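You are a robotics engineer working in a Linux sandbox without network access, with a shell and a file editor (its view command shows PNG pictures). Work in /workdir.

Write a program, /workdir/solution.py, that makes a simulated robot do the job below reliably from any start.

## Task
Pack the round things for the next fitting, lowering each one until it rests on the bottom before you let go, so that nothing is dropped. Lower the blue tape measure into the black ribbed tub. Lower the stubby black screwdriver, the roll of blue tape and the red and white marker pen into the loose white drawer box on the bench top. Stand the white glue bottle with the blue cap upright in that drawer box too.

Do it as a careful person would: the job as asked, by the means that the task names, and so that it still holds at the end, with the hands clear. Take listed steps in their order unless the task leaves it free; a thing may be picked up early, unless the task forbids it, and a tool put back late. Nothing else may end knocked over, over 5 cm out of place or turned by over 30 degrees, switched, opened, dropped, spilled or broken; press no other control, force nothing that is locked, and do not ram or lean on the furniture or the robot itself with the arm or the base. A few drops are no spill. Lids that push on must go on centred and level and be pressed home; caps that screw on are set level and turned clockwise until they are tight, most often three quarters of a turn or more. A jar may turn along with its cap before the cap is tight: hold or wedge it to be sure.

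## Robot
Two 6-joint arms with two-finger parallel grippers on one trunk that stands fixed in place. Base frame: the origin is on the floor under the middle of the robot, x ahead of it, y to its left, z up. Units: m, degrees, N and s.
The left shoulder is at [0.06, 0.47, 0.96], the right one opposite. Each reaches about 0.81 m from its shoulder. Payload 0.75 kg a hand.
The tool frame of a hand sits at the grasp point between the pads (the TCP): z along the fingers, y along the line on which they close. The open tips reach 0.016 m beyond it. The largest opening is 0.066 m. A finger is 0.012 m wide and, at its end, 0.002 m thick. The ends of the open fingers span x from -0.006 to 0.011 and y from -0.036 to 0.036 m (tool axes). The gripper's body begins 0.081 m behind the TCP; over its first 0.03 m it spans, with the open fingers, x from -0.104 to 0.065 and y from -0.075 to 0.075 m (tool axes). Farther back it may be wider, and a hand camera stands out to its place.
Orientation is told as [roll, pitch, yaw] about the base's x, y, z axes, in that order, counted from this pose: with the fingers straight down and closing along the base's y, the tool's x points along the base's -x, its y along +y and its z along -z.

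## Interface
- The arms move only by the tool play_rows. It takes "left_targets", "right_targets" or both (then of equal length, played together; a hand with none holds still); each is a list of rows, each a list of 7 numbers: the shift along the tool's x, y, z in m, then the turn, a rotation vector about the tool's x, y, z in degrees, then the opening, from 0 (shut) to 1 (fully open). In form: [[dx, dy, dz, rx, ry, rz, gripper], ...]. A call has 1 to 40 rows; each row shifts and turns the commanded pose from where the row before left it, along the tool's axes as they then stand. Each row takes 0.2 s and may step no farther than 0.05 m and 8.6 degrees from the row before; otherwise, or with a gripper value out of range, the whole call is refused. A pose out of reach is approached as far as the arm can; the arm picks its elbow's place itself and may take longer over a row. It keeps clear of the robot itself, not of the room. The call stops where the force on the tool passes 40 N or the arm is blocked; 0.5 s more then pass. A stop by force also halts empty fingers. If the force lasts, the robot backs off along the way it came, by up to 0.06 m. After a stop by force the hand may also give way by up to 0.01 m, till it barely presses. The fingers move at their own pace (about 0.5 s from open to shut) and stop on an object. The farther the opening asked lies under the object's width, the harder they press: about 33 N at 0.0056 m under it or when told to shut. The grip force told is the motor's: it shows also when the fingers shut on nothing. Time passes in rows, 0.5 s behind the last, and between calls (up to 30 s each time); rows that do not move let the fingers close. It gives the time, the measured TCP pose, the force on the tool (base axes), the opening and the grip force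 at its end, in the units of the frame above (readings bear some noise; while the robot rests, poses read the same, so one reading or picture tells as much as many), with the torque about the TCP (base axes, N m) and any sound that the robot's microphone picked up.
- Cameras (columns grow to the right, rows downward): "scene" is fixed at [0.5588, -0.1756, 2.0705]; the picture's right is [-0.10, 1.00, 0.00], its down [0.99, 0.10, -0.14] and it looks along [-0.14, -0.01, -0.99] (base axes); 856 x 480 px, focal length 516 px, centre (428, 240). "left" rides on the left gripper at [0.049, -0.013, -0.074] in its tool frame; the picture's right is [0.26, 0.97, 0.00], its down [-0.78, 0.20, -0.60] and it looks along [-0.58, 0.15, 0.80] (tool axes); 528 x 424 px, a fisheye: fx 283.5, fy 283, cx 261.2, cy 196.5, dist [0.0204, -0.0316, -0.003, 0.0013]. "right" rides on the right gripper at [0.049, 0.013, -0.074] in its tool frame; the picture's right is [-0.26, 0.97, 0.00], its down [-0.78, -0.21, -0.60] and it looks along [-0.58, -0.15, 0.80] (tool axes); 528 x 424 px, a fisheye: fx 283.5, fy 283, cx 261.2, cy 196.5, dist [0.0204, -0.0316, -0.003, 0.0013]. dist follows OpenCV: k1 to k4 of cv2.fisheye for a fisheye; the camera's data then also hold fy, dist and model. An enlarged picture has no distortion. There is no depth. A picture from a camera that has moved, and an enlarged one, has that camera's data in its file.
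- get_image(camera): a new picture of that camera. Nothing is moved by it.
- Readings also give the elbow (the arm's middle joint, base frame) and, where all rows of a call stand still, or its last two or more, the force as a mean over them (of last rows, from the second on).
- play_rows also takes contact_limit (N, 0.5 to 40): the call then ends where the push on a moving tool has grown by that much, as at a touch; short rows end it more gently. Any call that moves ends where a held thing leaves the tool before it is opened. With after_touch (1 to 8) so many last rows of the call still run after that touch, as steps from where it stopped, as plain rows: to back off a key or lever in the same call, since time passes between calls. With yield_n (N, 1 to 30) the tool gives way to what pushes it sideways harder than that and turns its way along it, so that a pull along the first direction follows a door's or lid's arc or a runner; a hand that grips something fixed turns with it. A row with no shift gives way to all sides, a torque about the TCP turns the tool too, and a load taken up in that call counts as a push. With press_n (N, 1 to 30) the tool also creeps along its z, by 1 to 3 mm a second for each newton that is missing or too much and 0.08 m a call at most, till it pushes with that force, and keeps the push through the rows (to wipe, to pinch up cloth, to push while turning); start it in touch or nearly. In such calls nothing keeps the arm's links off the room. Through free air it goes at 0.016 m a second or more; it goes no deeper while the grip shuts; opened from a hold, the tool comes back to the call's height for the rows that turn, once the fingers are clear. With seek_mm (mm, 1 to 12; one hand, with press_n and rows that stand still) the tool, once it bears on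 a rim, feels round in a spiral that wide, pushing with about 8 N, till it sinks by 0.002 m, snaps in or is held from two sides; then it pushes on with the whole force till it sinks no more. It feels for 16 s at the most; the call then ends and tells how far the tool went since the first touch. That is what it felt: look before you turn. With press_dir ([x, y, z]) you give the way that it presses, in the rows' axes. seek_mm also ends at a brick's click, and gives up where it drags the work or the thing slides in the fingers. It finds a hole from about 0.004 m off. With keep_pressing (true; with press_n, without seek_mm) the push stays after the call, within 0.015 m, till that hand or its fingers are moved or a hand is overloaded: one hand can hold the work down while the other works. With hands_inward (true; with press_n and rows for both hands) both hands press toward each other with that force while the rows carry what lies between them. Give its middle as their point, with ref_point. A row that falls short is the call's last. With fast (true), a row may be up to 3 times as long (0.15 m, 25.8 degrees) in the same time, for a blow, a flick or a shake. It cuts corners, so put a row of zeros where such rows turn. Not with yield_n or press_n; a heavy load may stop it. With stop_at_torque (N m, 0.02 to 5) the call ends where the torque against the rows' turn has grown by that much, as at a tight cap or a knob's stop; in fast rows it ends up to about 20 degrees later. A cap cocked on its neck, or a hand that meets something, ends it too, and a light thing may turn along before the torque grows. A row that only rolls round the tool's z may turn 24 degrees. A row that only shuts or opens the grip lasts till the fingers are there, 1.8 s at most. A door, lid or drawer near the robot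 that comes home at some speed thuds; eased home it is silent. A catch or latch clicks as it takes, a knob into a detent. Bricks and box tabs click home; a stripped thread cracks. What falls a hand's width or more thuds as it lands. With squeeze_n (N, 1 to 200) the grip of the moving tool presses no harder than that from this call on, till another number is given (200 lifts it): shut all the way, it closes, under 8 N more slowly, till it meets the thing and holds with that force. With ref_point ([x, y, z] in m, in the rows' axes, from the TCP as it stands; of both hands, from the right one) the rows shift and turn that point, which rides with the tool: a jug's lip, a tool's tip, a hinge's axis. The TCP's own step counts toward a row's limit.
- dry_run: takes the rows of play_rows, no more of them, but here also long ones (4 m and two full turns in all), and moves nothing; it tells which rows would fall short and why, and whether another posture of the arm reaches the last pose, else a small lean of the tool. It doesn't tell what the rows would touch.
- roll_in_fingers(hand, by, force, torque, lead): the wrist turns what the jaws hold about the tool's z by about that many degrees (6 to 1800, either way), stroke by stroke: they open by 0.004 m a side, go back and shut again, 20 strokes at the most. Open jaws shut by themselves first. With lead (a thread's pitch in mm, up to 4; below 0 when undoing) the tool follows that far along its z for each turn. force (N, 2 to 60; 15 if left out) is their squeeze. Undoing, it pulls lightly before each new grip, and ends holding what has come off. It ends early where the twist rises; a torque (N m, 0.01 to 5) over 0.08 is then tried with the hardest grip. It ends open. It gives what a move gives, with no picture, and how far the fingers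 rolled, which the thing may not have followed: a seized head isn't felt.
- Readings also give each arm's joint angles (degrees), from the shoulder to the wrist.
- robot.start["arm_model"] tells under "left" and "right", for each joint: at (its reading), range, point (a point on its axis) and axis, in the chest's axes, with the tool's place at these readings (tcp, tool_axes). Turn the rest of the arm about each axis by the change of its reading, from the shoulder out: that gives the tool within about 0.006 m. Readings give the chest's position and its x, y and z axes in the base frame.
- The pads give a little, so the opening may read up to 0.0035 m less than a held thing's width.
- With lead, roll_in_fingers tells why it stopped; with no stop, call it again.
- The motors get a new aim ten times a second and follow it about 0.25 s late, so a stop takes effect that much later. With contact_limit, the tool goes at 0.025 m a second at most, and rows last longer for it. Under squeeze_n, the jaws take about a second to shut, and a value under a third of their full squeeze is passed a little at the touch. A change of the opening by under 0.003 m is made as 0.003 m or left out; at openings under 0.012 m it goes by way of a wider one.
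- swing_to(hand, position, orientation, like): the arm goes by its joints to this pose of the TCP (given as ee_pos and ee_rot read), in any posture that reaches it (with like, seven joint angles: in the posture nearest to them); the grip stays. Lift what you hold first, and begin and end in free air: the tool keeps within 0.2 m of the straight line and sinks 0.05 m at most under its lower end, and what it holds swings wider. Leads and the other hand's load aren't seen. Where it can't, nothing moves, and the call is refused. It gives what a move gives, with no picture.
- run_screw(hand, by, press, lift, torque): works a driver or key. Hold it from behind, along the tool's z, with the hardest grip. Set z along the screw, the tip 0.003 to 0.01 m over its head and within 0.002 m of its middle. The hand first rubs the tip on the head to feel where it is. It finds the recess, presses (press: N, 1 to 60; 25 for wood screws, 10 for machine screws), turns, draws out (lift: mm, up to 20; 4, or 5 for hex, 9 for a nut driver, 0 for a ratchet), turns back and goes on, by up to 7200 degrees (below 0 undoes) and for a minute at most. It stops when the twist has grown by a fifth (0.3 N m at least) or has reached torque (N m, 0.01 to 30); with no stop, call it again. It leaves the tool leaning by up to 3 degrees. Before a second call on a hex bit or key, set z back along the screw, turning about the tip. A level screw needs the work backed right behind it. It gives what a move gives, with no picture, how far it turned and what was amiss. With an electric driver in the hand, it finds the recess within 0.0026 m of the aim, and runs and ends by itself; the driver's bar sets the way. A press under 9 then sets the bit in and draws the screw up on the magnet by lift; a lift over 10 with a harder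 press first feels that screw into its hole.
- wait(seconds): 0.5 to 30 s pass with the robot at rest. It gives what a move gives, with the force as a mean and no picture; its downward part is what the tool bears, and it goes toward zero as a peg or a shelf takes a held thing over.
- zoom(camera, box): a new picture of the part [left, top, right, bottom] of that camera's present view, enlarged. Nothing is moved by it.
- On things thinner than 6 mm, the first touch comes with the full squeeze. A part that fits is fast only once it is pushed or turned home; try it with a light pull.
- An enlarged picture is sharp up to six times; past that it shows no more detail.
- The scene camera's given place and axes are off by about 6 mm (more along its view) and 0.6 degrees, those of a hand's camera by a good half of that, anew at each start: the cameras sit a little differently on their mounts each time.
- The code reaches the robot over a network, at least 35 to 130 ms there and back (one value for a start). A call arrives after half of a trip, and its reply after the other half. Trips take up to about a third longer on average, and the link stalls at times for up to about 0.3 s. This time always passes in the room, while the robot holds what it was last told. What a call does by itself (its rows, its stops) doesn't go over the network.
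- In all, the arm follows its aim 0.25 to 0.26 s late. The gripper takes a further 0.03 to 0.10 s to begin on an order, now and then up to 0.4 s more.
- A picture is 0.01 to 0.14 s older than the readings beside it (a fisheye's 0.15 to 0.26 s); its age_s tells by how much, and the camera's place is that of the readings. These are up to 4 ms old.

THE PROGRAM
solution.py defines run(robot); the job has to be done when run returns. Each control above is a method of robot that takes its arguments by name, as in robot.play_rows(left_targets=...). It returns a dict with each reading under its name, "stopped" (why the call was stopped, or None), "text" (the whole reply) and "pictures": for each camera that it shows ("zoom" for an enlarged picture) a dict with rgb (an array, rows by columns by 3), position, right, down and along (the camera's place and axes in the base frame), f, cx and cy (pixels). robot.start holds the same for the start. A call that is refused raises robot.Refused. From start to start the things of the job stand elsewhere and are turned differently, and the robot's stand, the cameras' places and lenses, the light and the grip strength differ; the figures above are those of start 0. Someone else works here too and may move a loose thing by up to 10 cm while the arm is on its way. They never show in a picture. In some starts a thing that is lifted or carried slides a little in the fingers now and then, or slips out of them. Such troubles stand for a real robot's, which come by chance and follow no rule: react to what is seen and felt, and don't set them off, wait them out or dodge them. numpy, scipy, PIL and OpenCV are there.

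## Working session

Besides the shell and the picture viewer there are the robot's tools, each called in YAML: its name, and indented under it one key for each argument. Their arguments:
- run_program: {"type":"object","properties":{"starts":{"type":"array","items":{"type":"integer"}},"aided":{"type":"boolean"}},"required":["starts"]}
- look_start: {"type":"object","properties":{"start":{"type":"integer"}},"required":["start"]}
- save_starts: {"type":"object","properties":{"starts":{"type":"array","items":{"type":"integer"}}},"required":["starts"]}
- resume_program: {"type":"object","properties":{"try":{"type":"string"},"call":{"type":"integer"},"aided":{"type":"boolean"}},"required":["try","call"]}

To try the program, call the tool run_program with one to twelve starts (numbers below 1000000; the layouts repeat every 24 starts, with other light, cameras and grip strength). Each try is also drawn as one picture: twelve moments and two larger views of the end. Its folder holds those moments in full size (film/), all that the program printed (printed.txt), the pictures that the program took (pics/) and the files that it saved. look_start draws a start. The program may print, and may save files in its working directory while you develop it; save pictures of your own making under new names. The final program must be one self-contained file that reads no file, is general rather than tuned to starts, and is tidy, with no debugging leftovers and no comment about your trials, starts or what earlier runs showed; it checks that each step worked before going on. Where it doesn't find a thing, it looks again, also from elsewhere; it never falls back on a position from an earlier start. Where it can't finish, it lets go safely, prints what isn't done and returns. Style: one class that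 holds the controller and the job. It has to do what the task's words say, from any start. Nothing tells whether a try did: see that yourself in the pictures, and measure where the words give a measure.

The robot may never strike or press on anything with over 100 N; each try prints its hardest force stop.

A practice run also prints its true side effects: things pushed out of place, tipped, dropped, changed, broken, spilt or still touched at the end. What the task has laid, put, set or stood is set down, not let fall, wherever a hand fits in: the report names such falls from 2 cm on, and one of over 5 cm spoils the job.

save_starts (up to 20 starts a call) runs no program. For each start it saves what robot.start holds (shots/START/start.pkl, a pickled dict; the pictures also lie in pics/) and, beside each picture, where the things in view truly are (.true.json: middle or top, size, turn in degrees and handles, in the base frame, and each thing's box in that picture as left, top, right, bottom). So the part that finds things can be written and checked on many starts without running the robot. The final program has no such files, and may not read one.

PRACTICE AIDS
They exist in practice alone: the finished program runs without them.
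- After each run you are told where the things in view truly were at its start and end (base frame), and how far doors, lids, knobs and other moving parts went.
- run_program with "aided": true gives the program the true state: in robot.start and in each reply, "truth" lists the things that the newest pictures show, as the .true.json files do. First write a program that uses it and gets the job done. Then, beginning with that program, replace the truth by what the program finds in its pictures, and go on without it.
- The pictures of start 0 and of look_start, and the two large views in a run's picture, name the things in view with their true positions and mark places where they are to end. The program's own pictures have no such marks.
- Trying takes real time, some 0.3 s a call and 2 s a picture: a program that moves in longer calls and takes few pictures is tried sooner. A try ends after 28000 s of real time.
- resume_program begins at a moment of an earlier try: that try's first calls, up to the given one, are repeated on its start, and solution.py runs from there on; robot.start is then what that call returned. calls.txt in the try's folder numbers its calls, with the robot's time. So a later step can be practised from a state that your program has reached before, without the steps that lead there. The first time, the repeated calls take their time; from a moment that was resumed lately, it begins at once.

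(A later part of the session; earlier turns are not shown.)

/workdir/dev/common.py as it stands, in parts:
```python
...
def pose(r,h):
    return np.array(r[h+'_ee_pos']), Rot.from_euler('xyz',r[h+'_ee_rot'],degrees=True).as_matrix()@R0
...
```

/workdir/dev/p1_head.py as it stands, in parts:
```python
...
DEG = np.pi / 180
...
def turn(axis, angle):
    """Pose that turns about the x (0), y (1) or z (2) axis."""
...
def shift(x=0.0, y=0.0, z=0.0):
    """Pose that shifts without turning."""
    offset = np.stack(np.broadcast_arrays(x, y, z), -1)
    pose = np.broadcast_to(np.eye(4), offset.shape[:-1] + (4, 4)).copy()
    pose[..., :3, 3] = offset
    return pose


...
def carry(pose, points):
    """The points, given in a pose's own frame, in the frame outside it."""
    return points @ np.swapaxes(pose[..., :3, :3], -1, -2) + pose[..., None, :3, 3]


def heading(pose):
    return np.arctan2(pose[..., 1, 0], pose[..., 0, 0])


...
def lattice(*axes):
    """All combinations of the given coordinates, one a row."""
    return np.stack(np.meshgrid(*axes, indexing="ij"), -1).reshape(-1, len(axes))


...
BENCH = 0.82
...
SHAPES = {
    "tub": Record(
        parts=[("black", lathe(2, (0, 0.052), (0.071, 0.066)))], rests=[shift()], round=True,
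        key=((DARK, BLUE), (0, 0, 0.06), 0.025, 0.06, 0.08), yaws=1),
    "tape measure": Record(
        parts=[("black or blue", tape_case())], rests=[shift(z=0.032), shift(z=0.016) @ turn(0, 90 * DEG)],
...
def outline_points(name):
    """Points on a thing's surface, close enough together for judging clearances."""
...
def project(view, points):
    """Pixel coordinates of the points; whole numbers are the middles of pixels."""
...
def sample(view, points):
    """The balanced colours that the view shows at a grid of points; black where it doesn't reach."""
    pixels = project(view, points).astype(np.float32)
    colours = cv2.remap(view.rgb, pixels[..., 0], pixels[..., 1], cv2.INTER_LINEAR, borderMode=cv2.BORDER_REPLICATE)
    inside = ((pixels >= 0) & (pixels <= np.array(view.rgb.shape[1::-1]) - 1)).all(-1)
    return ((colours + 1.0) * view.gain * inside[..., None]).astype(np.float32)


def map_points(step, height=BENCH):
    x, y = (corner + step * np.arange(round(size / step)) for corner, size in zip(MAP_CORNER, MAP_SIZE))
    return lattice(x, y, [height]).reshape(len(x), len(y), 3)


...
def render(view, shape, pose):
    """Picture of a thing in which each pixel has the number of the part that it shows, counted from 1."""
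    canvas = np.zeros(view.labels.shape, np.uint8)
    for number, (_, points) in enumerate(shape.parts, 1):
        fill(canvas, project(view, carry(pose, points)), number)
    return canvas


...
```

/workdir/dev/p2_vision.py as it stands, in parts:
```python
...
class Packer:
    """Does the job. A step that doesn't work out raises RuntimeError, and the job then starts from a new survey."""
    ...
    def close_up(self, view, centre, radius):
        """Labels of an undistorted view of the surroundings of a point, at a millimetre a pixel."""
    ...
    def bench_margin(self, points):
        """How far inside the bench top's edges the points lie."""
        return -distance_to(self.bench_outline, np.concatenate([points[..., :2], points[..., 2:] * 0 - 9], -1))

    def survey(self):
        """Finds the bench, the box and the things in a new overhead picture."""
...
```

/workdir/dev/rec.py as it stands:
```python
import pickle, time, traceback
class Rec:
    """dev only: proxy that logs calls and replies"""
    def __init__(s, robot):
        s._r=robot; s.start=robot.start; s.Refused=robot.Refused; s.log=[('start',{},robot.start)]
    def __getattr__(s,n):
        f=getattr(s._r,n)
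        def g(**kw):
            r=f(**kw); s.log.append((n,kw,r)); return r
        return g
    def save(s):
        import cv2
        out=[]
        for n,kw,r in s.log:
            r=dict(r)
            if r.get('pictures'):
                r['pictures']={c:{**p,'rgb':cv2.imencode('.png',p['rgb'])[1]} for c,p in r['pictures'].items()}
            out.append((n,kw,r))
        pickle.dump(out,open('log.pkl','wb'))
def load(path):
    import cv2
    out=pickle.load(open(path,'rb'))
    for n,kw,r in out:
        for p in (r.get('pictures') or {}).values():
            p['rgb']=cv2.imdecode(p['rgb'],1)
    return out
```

```bash
cd /workdir/dev; cat > off.py <<'EOF'
"""offline helpers"""
import sys,pickle,json,time,glob,os
sys.path.insert(0,'/workdir/dev')
from rec import load
SRC=''.join(open('/workdir/dev/'+f).read() for f in ('p1_head.py','p2_vision.py','p3_rest.py'))
exec(compile(SRC,'/workdir/dev/_all.py','exec')); open('/workdir/dev/_all.py','w').write(SRC)
NM={'box':'drawer box','tub':'ribbed tub','tape measure':'tape measure','screwdriver':'stubby screwdriver','tape roll':'masking tape','marker':'marker pen','glue bottle':'glue bottle'}
PAL=np.array([[255,0,255],[200,150,90],[255,255,255],[0,0,0],[0,0,255],[255,0,0]],np.uint8)
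class Fake:
    def __init__(s,log):
        s.start=log[0][2]; s.z=[r for n,k,r in log if n=='zoom']; s.i=0
    def zoom(s,**k):
        s.i+=1; return s.z[(s.i-1)%len(s.z)]
def truth(i):
    return {t['name']:t for c in('left','right','scene') for t in json.load(open(f'/workdir/shots/{i}/pics/000_{c}.true.json'))['things']}
def packer(i):
    log=load(sorted(glob.glob(f'/workdir/runs/00[678]_start{i}/log.pkl'))[-1])
    return Packer(Fake(log)),log
def overlay(P,name,view=None,rad=0.1,zoom=2):
    view=view or P.scene; th=P.things[name]
    c=carry(th.pose,outline_points(name)).mean(0)
    return over_at(P,view,c,rad,zoom,name,th.pose)
def over_at(P,view,c,rad,zoom,name=None,pose=None):
    near=P.close_up(view,c,rad); size=int(rad*1000); eye=view.pose[:3,3]
    down,right=(np.mgrid[:2*size,:2*size]-size)/near.focal
    rays=np.stack([right,down,np.ones_like(down)],-1)@near.pose[:3,:3].T
    rgb=np.clip(sample(view,eye+rays),0,255).astype(np.uint8); L=PAL[near.labels]
    out=[]
    for im in (rgb,L):
        im=cv2.resize(im,None,fx=zoom,fy=zoom,interpolation=cv2.INTER_NEAREST)
        if name:
            for _,pts in SHAPES[name].parts:
                h=cv2.convexHull(np.round((project(near,carry(pose,pts))+.5)*zoom-.5).astype(np.int32)); cv2.polylines(im,[h],True,(0,255,0),1)
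        out.append(im)
    return out
def grid(ims,n):
    ims=ims+[ims[0]*0]*(-len(ims)%n)
    return np.vstack([np.hstack(ims[k:k+n]) for k in range(0,len(ims),n)])
def show(im,name='l'): cv2.imwrite(f'/workdir/viz/{name}.png',im[...,::-1])
EOF
cat > tv.py <<'EOF'
from off import *
for i in (list(map(int,sys.argv[1:])) or range(24)):
    P,log=packer(i); T=truth(i); P.survey()
    s=f'{i:2d} '
    A=np.array([P.things[n].pose[:2,3] for n in NM if n in P.things]); B=np.array([T[NM[n]]['centre'][:2] for n in NM if n in P.things])
    M,_=cv2.estimateAffinePartial2D(A,B,method=cv2.LMEDS)
    for n in NM:
        if n not in P.things: s+=f'| {n[:6]} ---- '; continue
        th=P.things[n]; e=(M@[*th.pose[:2,3],1]-T[NM[n]]['centre'][:2])*1e3
        dy=(heading(th.pose)/DEG-T[NM[n]]['yaw']+90)%180-90
        s+=f"|{e[0]:3.0f},{e[1]:3.0f}"+(f",{dy:3.0f}" if n in('box','marker','screwdriver','tape measure') else '')+f" q{th.quality*100:.0f}{'L' if getattr(th,'way',0) else ''} "
    print(s)
EOF
time python3 tv.py
```

```text
 0 | -0,  2,  0 q72 |  1, -1 q93 | -1, -0,  0 q76 | -0,  0,  2 q76 |  1, -1 q85 | -1, -0,  1 q95 |  0,  1 q77 
 1 |  1, -1, -0 q72 |  4, -0 q86 | -2,  1, -1 q82 | -2,  1, -4 q84 |  2, -2 q79 | -0, -2,  0 q85 | -3,  3 q75 
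 2 | -2, -1,  0 q68 | -0, -1 q89 | -0,  1,  2 q91 | -0,  2,  2 q76 |  1, -3 q67 |  1, -2, -1 q85 |  0,  4 q78 
 3 | -1, -4,  0 q57 |  2, -2 q81 | -2, -1, -0 q81 |  1,  3, -2 q76 |  1, -2 q84 |  2, -0,  0 q89 | -2,  6 q79 
 4 | -0, -4,  0 q85 |  3, -0 q91 | -1,  3, -1 q92 | -1, -0,  1 q72 |  3, -3 q81 | 85, 31, -3 q64 | -4,  4 q63 
 5 | -0,  5, -1 q59 |  3, -3 q97 | -1, -1,  2 q74 | -3,  0, -1 q74 |  1, -2 q85 | -0, -0, -1 q94 |  0,  0 q78 
 6 | -1,  1, -1 q66 |  3, -1 q91 | -1, -1,  0 q88 | -3,  2, -1 q71 |  2, -4 q77 |  0, -1,  0 q91 | -1,  4 q68 
 7 |  0,  0,  0 q76 |  2,  0 q85 | -1, -0,  1 q86 | -0,  1, -2 q75 | -0,  1 q79 | -1, -3,  0 q88 |  1,  0 q62 
 8 |  0,  1,  0 q57 |  1, -1 q89 | -1,  1, -1 q87 | -2,  0, -2 q77 |  1, -2 q78 | -1, -3, -1 q89 |  0,  3 q71 
 9 |  1,  0,  0 q73 |  1, -1 q88 | -1,  1, -1 q92 | -4,  1, -3 q82 | -1,  0 q74 |  1, -1,  1 q89 | -7,  9 q66 
10 |  1, -4,  0 q83 |  2, -0 q89 | -0,  2, -2 q93 | -1,  1, -2 q75 |  2, -1 q80 |  2,  0, -2 q89 | -4,  2 q76 
11 |  0,  1,  0 q73 |  2,  0 q93 |  0, -1,  3 q82 | -2,  3, -4 q82 | -1, -1 q74 | -1, -2, -1 q87 |  0,  0 q79 
12 | -0,  1,  0 q80 |  1,  1 q97 |  2, -0,  1 q88 | -2,  0,  1 q72 |  1, -2 q86 | -1, -1,  0 q90 | -0,  1 q81 
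13 | -1,  1, -1 q68 |  1, -0 q89 |  1, -1,  3 q82 | -2, -0, -0 q73 |  1, -0 q75 |  1,  0,  0 q90 | glue b ---- 
14 | -2,  8,  1 q50 |  2, -1 q91 | -1, -3,  0 q77 | -3,  0,  1 q75 |  4, -6 q83 |-62,-68,-10 q66 | -0,  1 q69 
15 |  0, -1,  0 q68 |  3,  0 q79 | -2,  0, -4 q87 | -1, -0, -1 q63 |  1, -2 q79 |  0, -0,  1 q93 | -2,  3 q67 
16 | -0, -2,  0 q78 |  2, -1 q92 |  0,  2,  0 q84 | -3,  1,  1 q74 |  1, -2 q82 |  2, -1,  1 q92 | -3,  3 q79 
17 | -1, -3, -0 q78 |  3,  1 q89 | -3,  2, -2 q86 |  1, -1,  1 q79 |  2, -3 q81 |  0,  0, -1 q88 | -2,  4 q75 
18 | -1, 11,  0 q48 |  2, -3 q89 | -4, -2,  0 q81 | -2, -1,  1 q74 |  3, -3 q82 |  1, -3, -0 q90 |  1,  0 q68 
19 |  1, -2,  0 q49 |  2, -1 q91 | -0,  3,  1 q85 |  0, -0,  0 q72 | -1,  2 q82 | -1, -1, -1 q88 | -5, 22 q78 
20 |  2, -0,  0 q68 |  1,  0 q83 | -0,  1,  2 q84 |506,144,-48 q67 | -1,  0 q77 | -2, -1,  0 q86 | glue b ---- 
21 | -1, -1, -0 q84 |  2, -0 q90 | -1, -0, -1 q81 | -0,  1, -1 q75 |  0, -2 q83 |  1, -1,  0 q91 | -1,  3 q82 
22 |  1, -1,  0 q88 |  1,  1 q92 | -0, -0, -0 q81 |  1,  0, -1 q78 |  0,  1 q80 | -2, -1, -1 q87 | -8, 12 q64 
23 | -0, -0,  0 q65 |  1, -0 q94 |  1,  1,  3 q80 | -2,  1, -6 q70 | -0, -1 q73 |  1, -3,  1 q87 | -1,  2 q66 
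real	0m44.356s
user	0m48.194s
sys	0m0.999s
```

```bash
cd /workdir/dev; cat > ov.py <<'EOF'
from off import *
name=sys.argv[1]; rad=float(sys.argv[2]); zoom=int(sys.argv[3]); ims=[]
for i in map(int,sys.argv[4:]):
    P,log=packer(i); T=truth(i); P.survey()
    c=np.array(T[NM[name]]['centre'])+[*(P.things['box'].pose[:2,3]-T['drawer box']['centre'][:2]),0]
    th=P.things.get(name)
    a,b=over_at(P,P.scene,c,rad,zoom,name if th else None,th.pose if th else None)
    cv2.putText(a,str(i),(3,14),0,0.5,(255,255,0)); ims.append(np.hstack([a,b]))
show(grid(ims,max(1,1300//ims[0].shape[1])))
EOF
python3 ov.py "glue bottle" 0.075 2 13 20 19 22 9 4 7 21
```

```text
(no output)
```

View /workdir/viz/l.png

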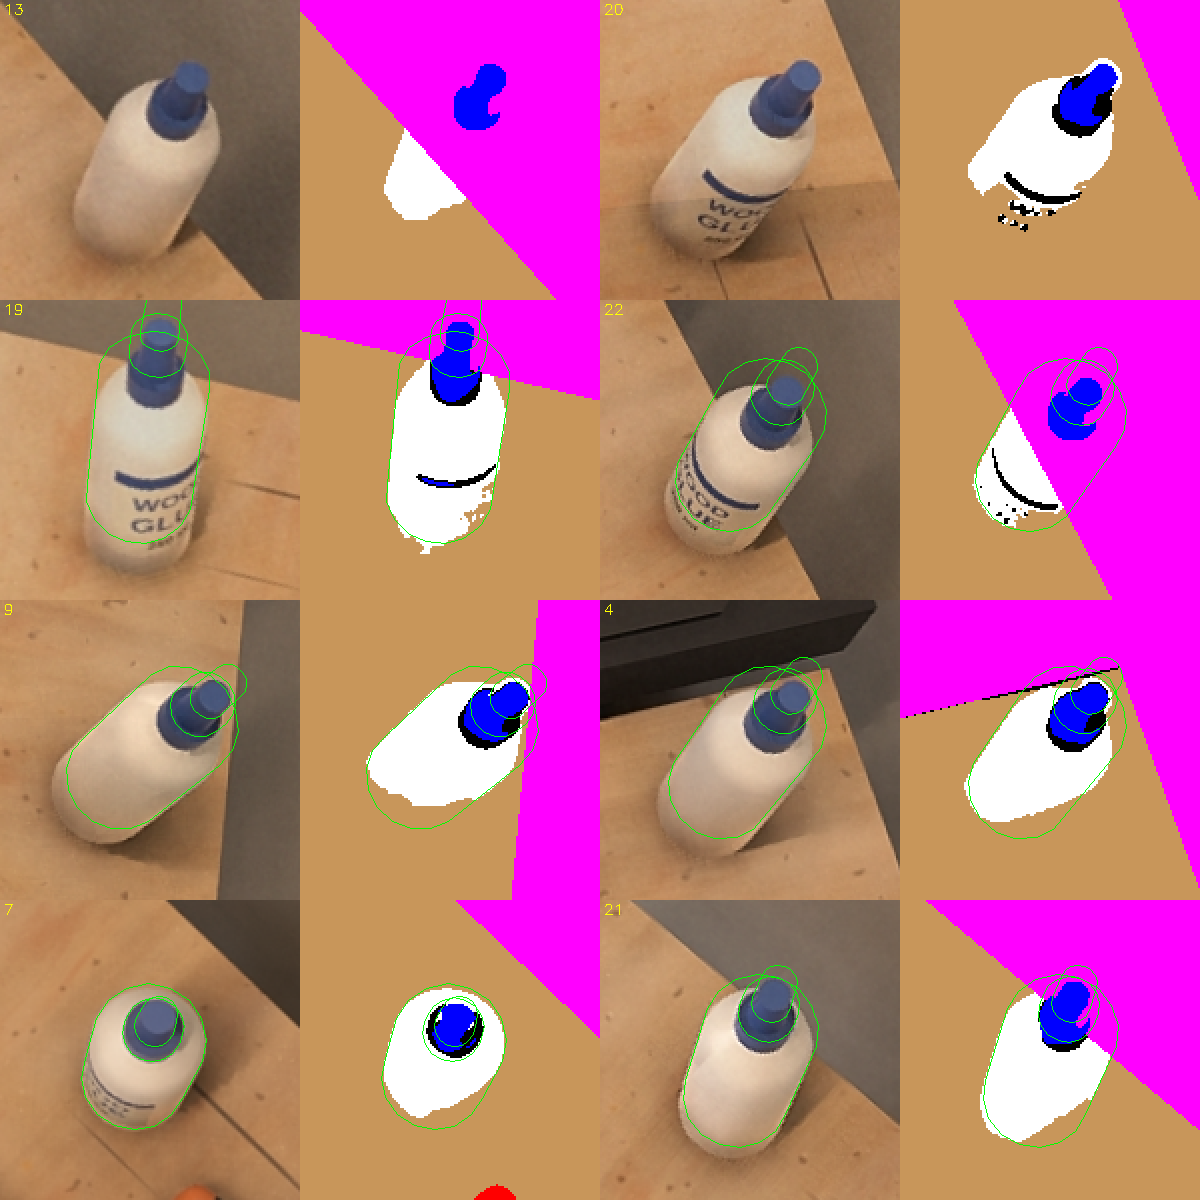

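```bash
cd /workdir/dev; python3 ov.py "screwdriver" 0.055 2 20 15 23 6 9 11 1 4 18 3; cp ../viz/l.png ../viz/a.png; python3 ov.py "marker" 0.078 2 4 14 2 8 7 19
```

```text
(no output)
```

View /workdir/viz/a.png

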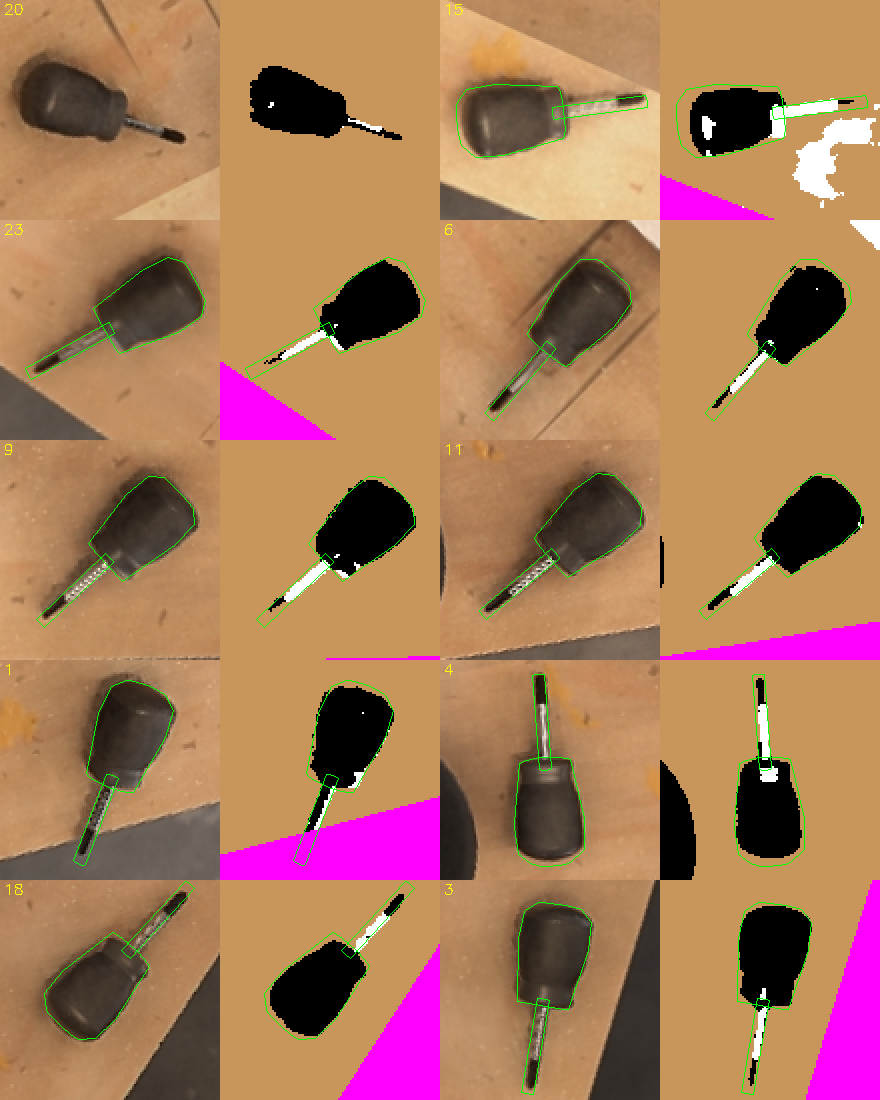

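View /workdir/viz/l.png

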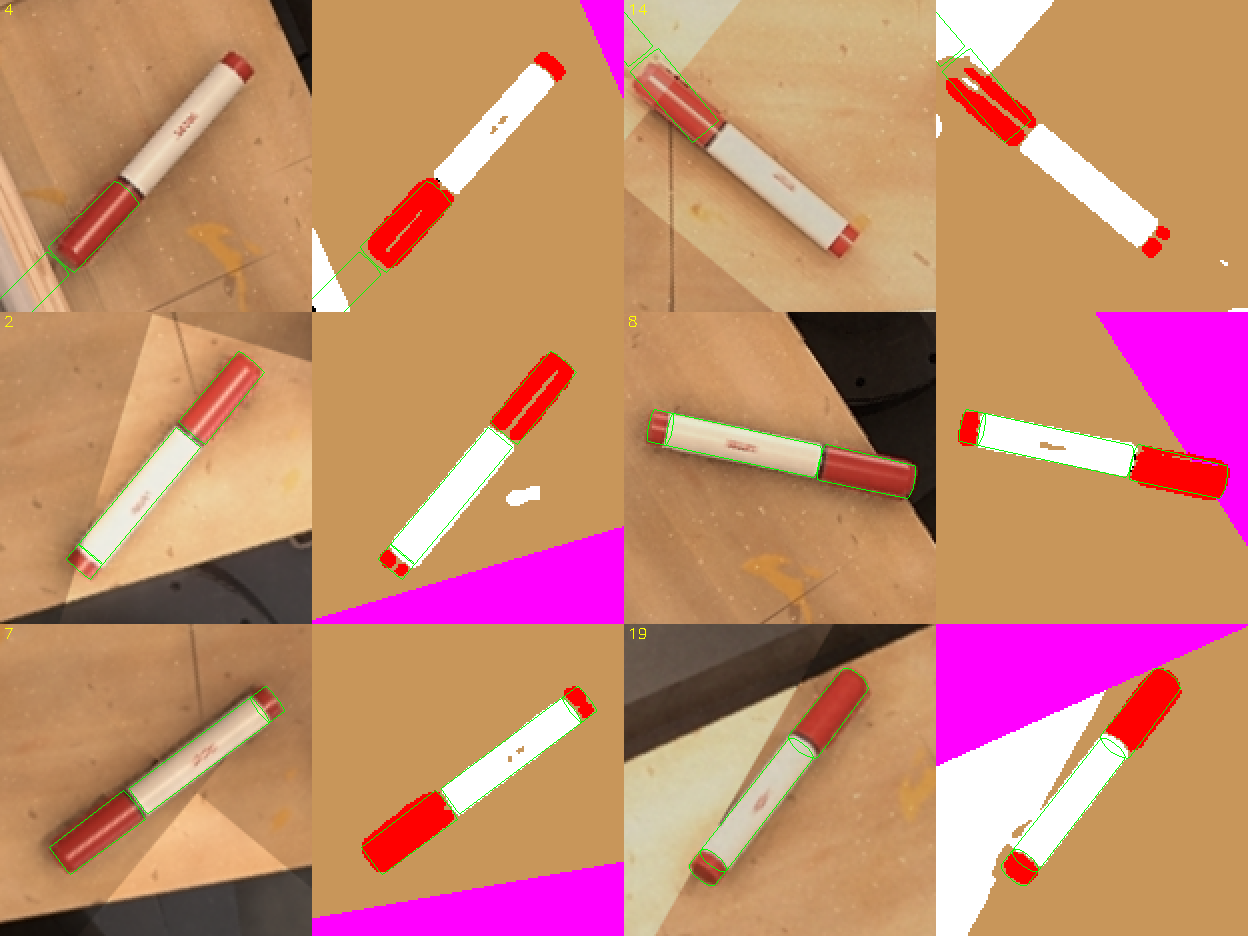

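```bash
cd /workdir/dev; cat > cs.py <<'EOF'
from off import *
import matplotlib; matplotlib.use('Agg'); import matplotlib.pyplot as plt
D={}
rng=np.random.default_rng(0)
def add(k,c):
    c=c.reshape(-1,3); c=c[c[:,0]>0]
    if len(c): D.setdefault(k,[]).append(c[rng.choice(len(c),min(len(c),150),replace=False)])
for i in range(24):
    P,log=packer(i); T=truth(i); P.survey()
    A=np.array([P.things[n].pose[:2,3] for n in NM if n in P.things]); B=np.array([T[NM[n]]['centre'][:2] for n in NM if n in P.things])
    M,_=cv2.estimateAffinePartial2D(B,A,method=cv2.LMEDS)
    pts=map_points(0.002); col=sample(P.scene,pts); free=(P.bench_margin(pts)>0.015)&(pts[...,0]<T['drawer box']['centre'][0]-0.22)&(pts[...,1]>-0.6)
    for n in SHAPES: free&=np.linalg.norm(pts[...,:2]-M@[*T[NM[n]]['centre'][:2],1],axis=-1)>(0.13 if n=='glue bottle' else 0.085)
    add('wood',col[free]);add('wood',col[free]);add('wood',col[free])
    add('floor',sample(P.scene,carry(P.things['box'].pose,lattice(np.linspace(-.19,.19,30),np.linspace(-.11,.11,30),[0.011])).reshape(30,30,3)))
    for n in SHAPES:
        pose=shift(*(M@[*T[NM[n]]['centre'][:2],1]),BENCH)@turn(2,T[NM[n]]['yaw']*DEG)@SHAPES[n].rests[0]
        c=carry(pose,outline_points(n)).mean(0); near=P.close_up(P.scene,c,0.1); eye=P.scene.pose[:3,3]
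        down,right=(np.mgrid[:200,:200]-100)/near.focal
        rgb=cv2.GaussianBlur(sample(P.scene,eye+np.stack([right,down,np.ones_like(down)],-1)@near.pose[:3,:3].T),(0,0),0.7)
        cv=render(near,SHAPES[n],pose)
        for k,(paint,_) in enumerate(SHAPES[n].parts,1):
            if paint not in('hole','steel'): add(n[:6]+' '+paint,rgb[cv2.erode((cv==k).astype(np.uint8),np.ones((5,5)))>0])
fig,ax=plt.subplots(2,2,figsize=(13,11)); ax=ax.ravel()
for j,(k,v) in enumerate(D.items()):
    v=np.vstack(v); v=v[rng.choice(len(v),min(len(v),2500),replace=False)]; r,g,b=v.T; c=plt.cm.tab10(j%10)
    ax[0].scatter(g/r,b/g,s=2,label=k,color=c); ax[1].scatter(r,b/r,s=2,color=c); ax[2].scatter(g,b/g,s=2,color=c); ax[3].scatter(r,g/r,s=2,color=c)
ax[0].legend(markerscale=6); ax[0].set(xlim=(.2,1.3),ylim=(.4,1.5),xlabel='g/r',ylabel='b/g'); ax[1].set(ylim=(.1,2),xlabel='r',ylabel='b/r'); ax[2].set(ylim=(.4,1.6),xlabel='g',ylabel='b/g'); ax[3].set(ylim=(.1,1.4),xlabel='r',ylabel='g/r')
for a in ax:a.grid()
plt.tight_layout(); plt.savefig('/workdir/viz/l.png',dpi=90)
EOF
python3 cs.py
```

```text
Traceback (most recent call last):
  File "/workdir/dev/cs.py", line 2, in <module>
    import matplotlib; matplotlib.use('Agg'); import matplotlib.pyplot as plt
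    ^^^^^^^^^^^^^^^^^
ModuleNotFoundError: No module named 'matplotlib'
```

View /workdir/viz/l.png

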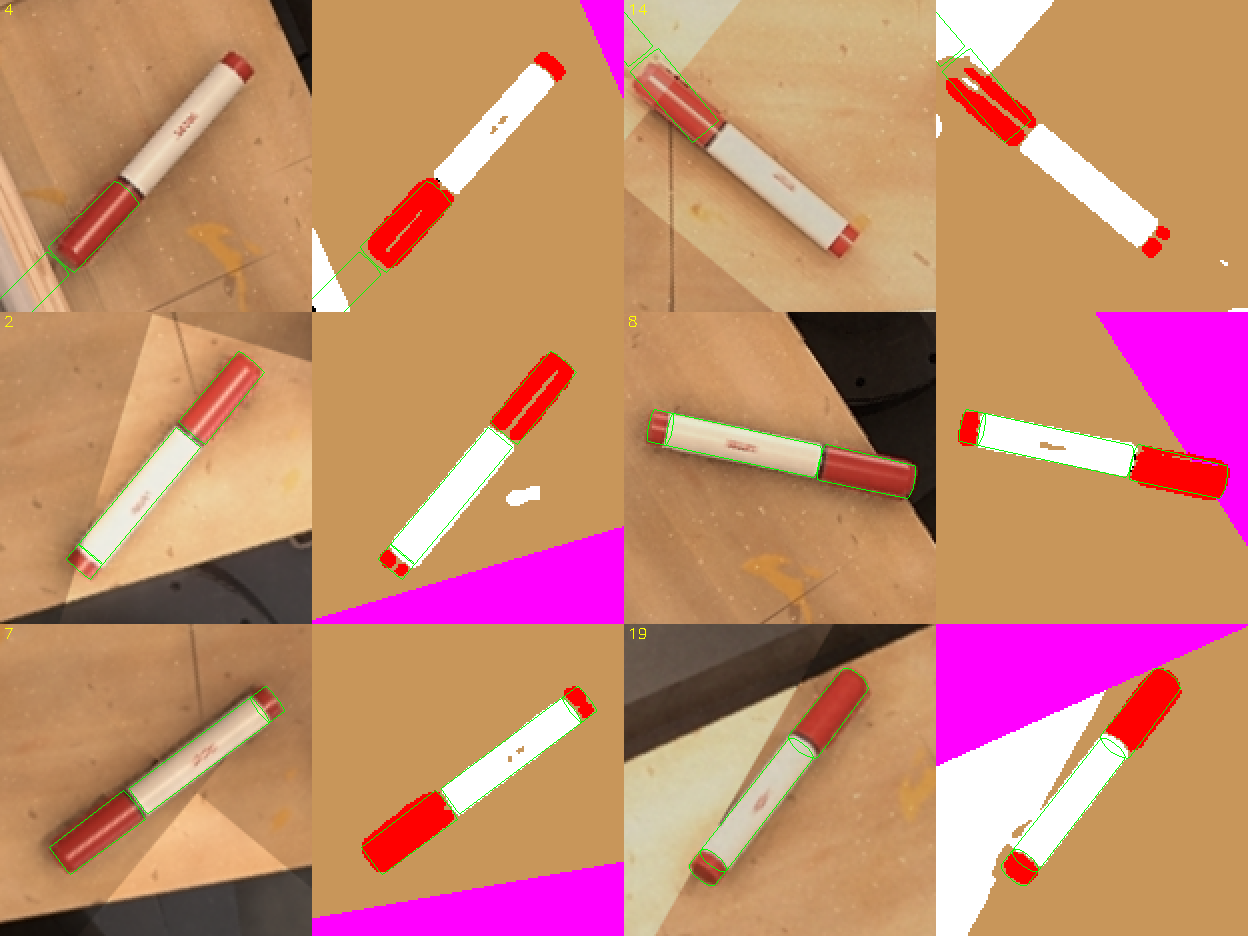

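```bash
cd /workdir/dev; python3 - <<'EOF'
s=open('cs.py').read()
s=s.replace("import matplotlib; matplotlib.use('Agg'); import matplotlib.pyplot as plt\n","")
s=s[:s.index('fig,ax=')]+"pickle.dump(D,open('colours.pkl','wb'))\n"
open('cs.py','w').write(s)
EOF
python3 cs.py; cat > cp.py <<'EOF'
import pickle,numpy as np,cv2
D=pickle.load(open('colours.pkl','rb')); rng=np.random.default_rng(0)
C=[(0,140,255),(150,150,150),(0,0,0),(160,0,160),(0,130,0),(255,0,0),(200,200,0),(0,0,255),(255,120,255),(255,150,80)]
def panel(f,xl,yl,lab):
    im=np.full((500,600,3),255,np.uint8)
    def px(x,y): return ((np.array(x)-xl[0])/(xl[1]-xl[0])*600).astype(int),(500-(np.array(y)-yl[0])/(yl[1]-yl[0])*500).astype(int)
    for x in np.linspace(*xl,11): cv2.line(im,tuple(map(int,px(x,yl[0]))),tuple(map(int,px(x,yl[1]))),(225,)*3); cv2.putText(im,f'{x:.3g}',(int(px(x,0)[0]),495),0,.35,(0,0,0))
    for y in np.linspace(*yl,11): cv2.line(im,tuple(map(int,px(xl[0],y))),tuple(map(int,px(xl[1],y))),(225,)*3); cv2.putText(im,f'{y:.3g}',(0,int(px(0,y)[1])),0,.35,(0,0,0))
    for j,(k,v) in enumerate(D.items()):
        x,y=px(*f(*np.vstack(v).T)); ok=(x>=0)&(x<600)&(y>=0)&(y<500); im[y[ok],x[ok]]=C[j]
        if 'g/r x' in lab: cv2.putText(im,k,(40,30+14*j),0,.45,C[j])
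    cv2.putText(im,lab,(350,15),0,.5,(0,0,0)); return im
cv2.imwrite('/workdir/viz/l.png',np.vstack([np.hstack([panel(lambda r,g,b:(g/r,b/g),(.25,1.25),(.4,1.4),'g/r x b/g'),panel(lambda r,g,b:(r,b/r),(0,300),(.2,1.7),'r x b/r')]),np.hstack([panel(lambda r,g,b:(g,b/g),(0,300),(.4,1.4),'g x b/g'),panel(lambda r,g,b:(r,g/r),(0,300),(.2,1.2),'r x g/r')])]))
EOF
python3 cp.py
```

```text
(no output)
```

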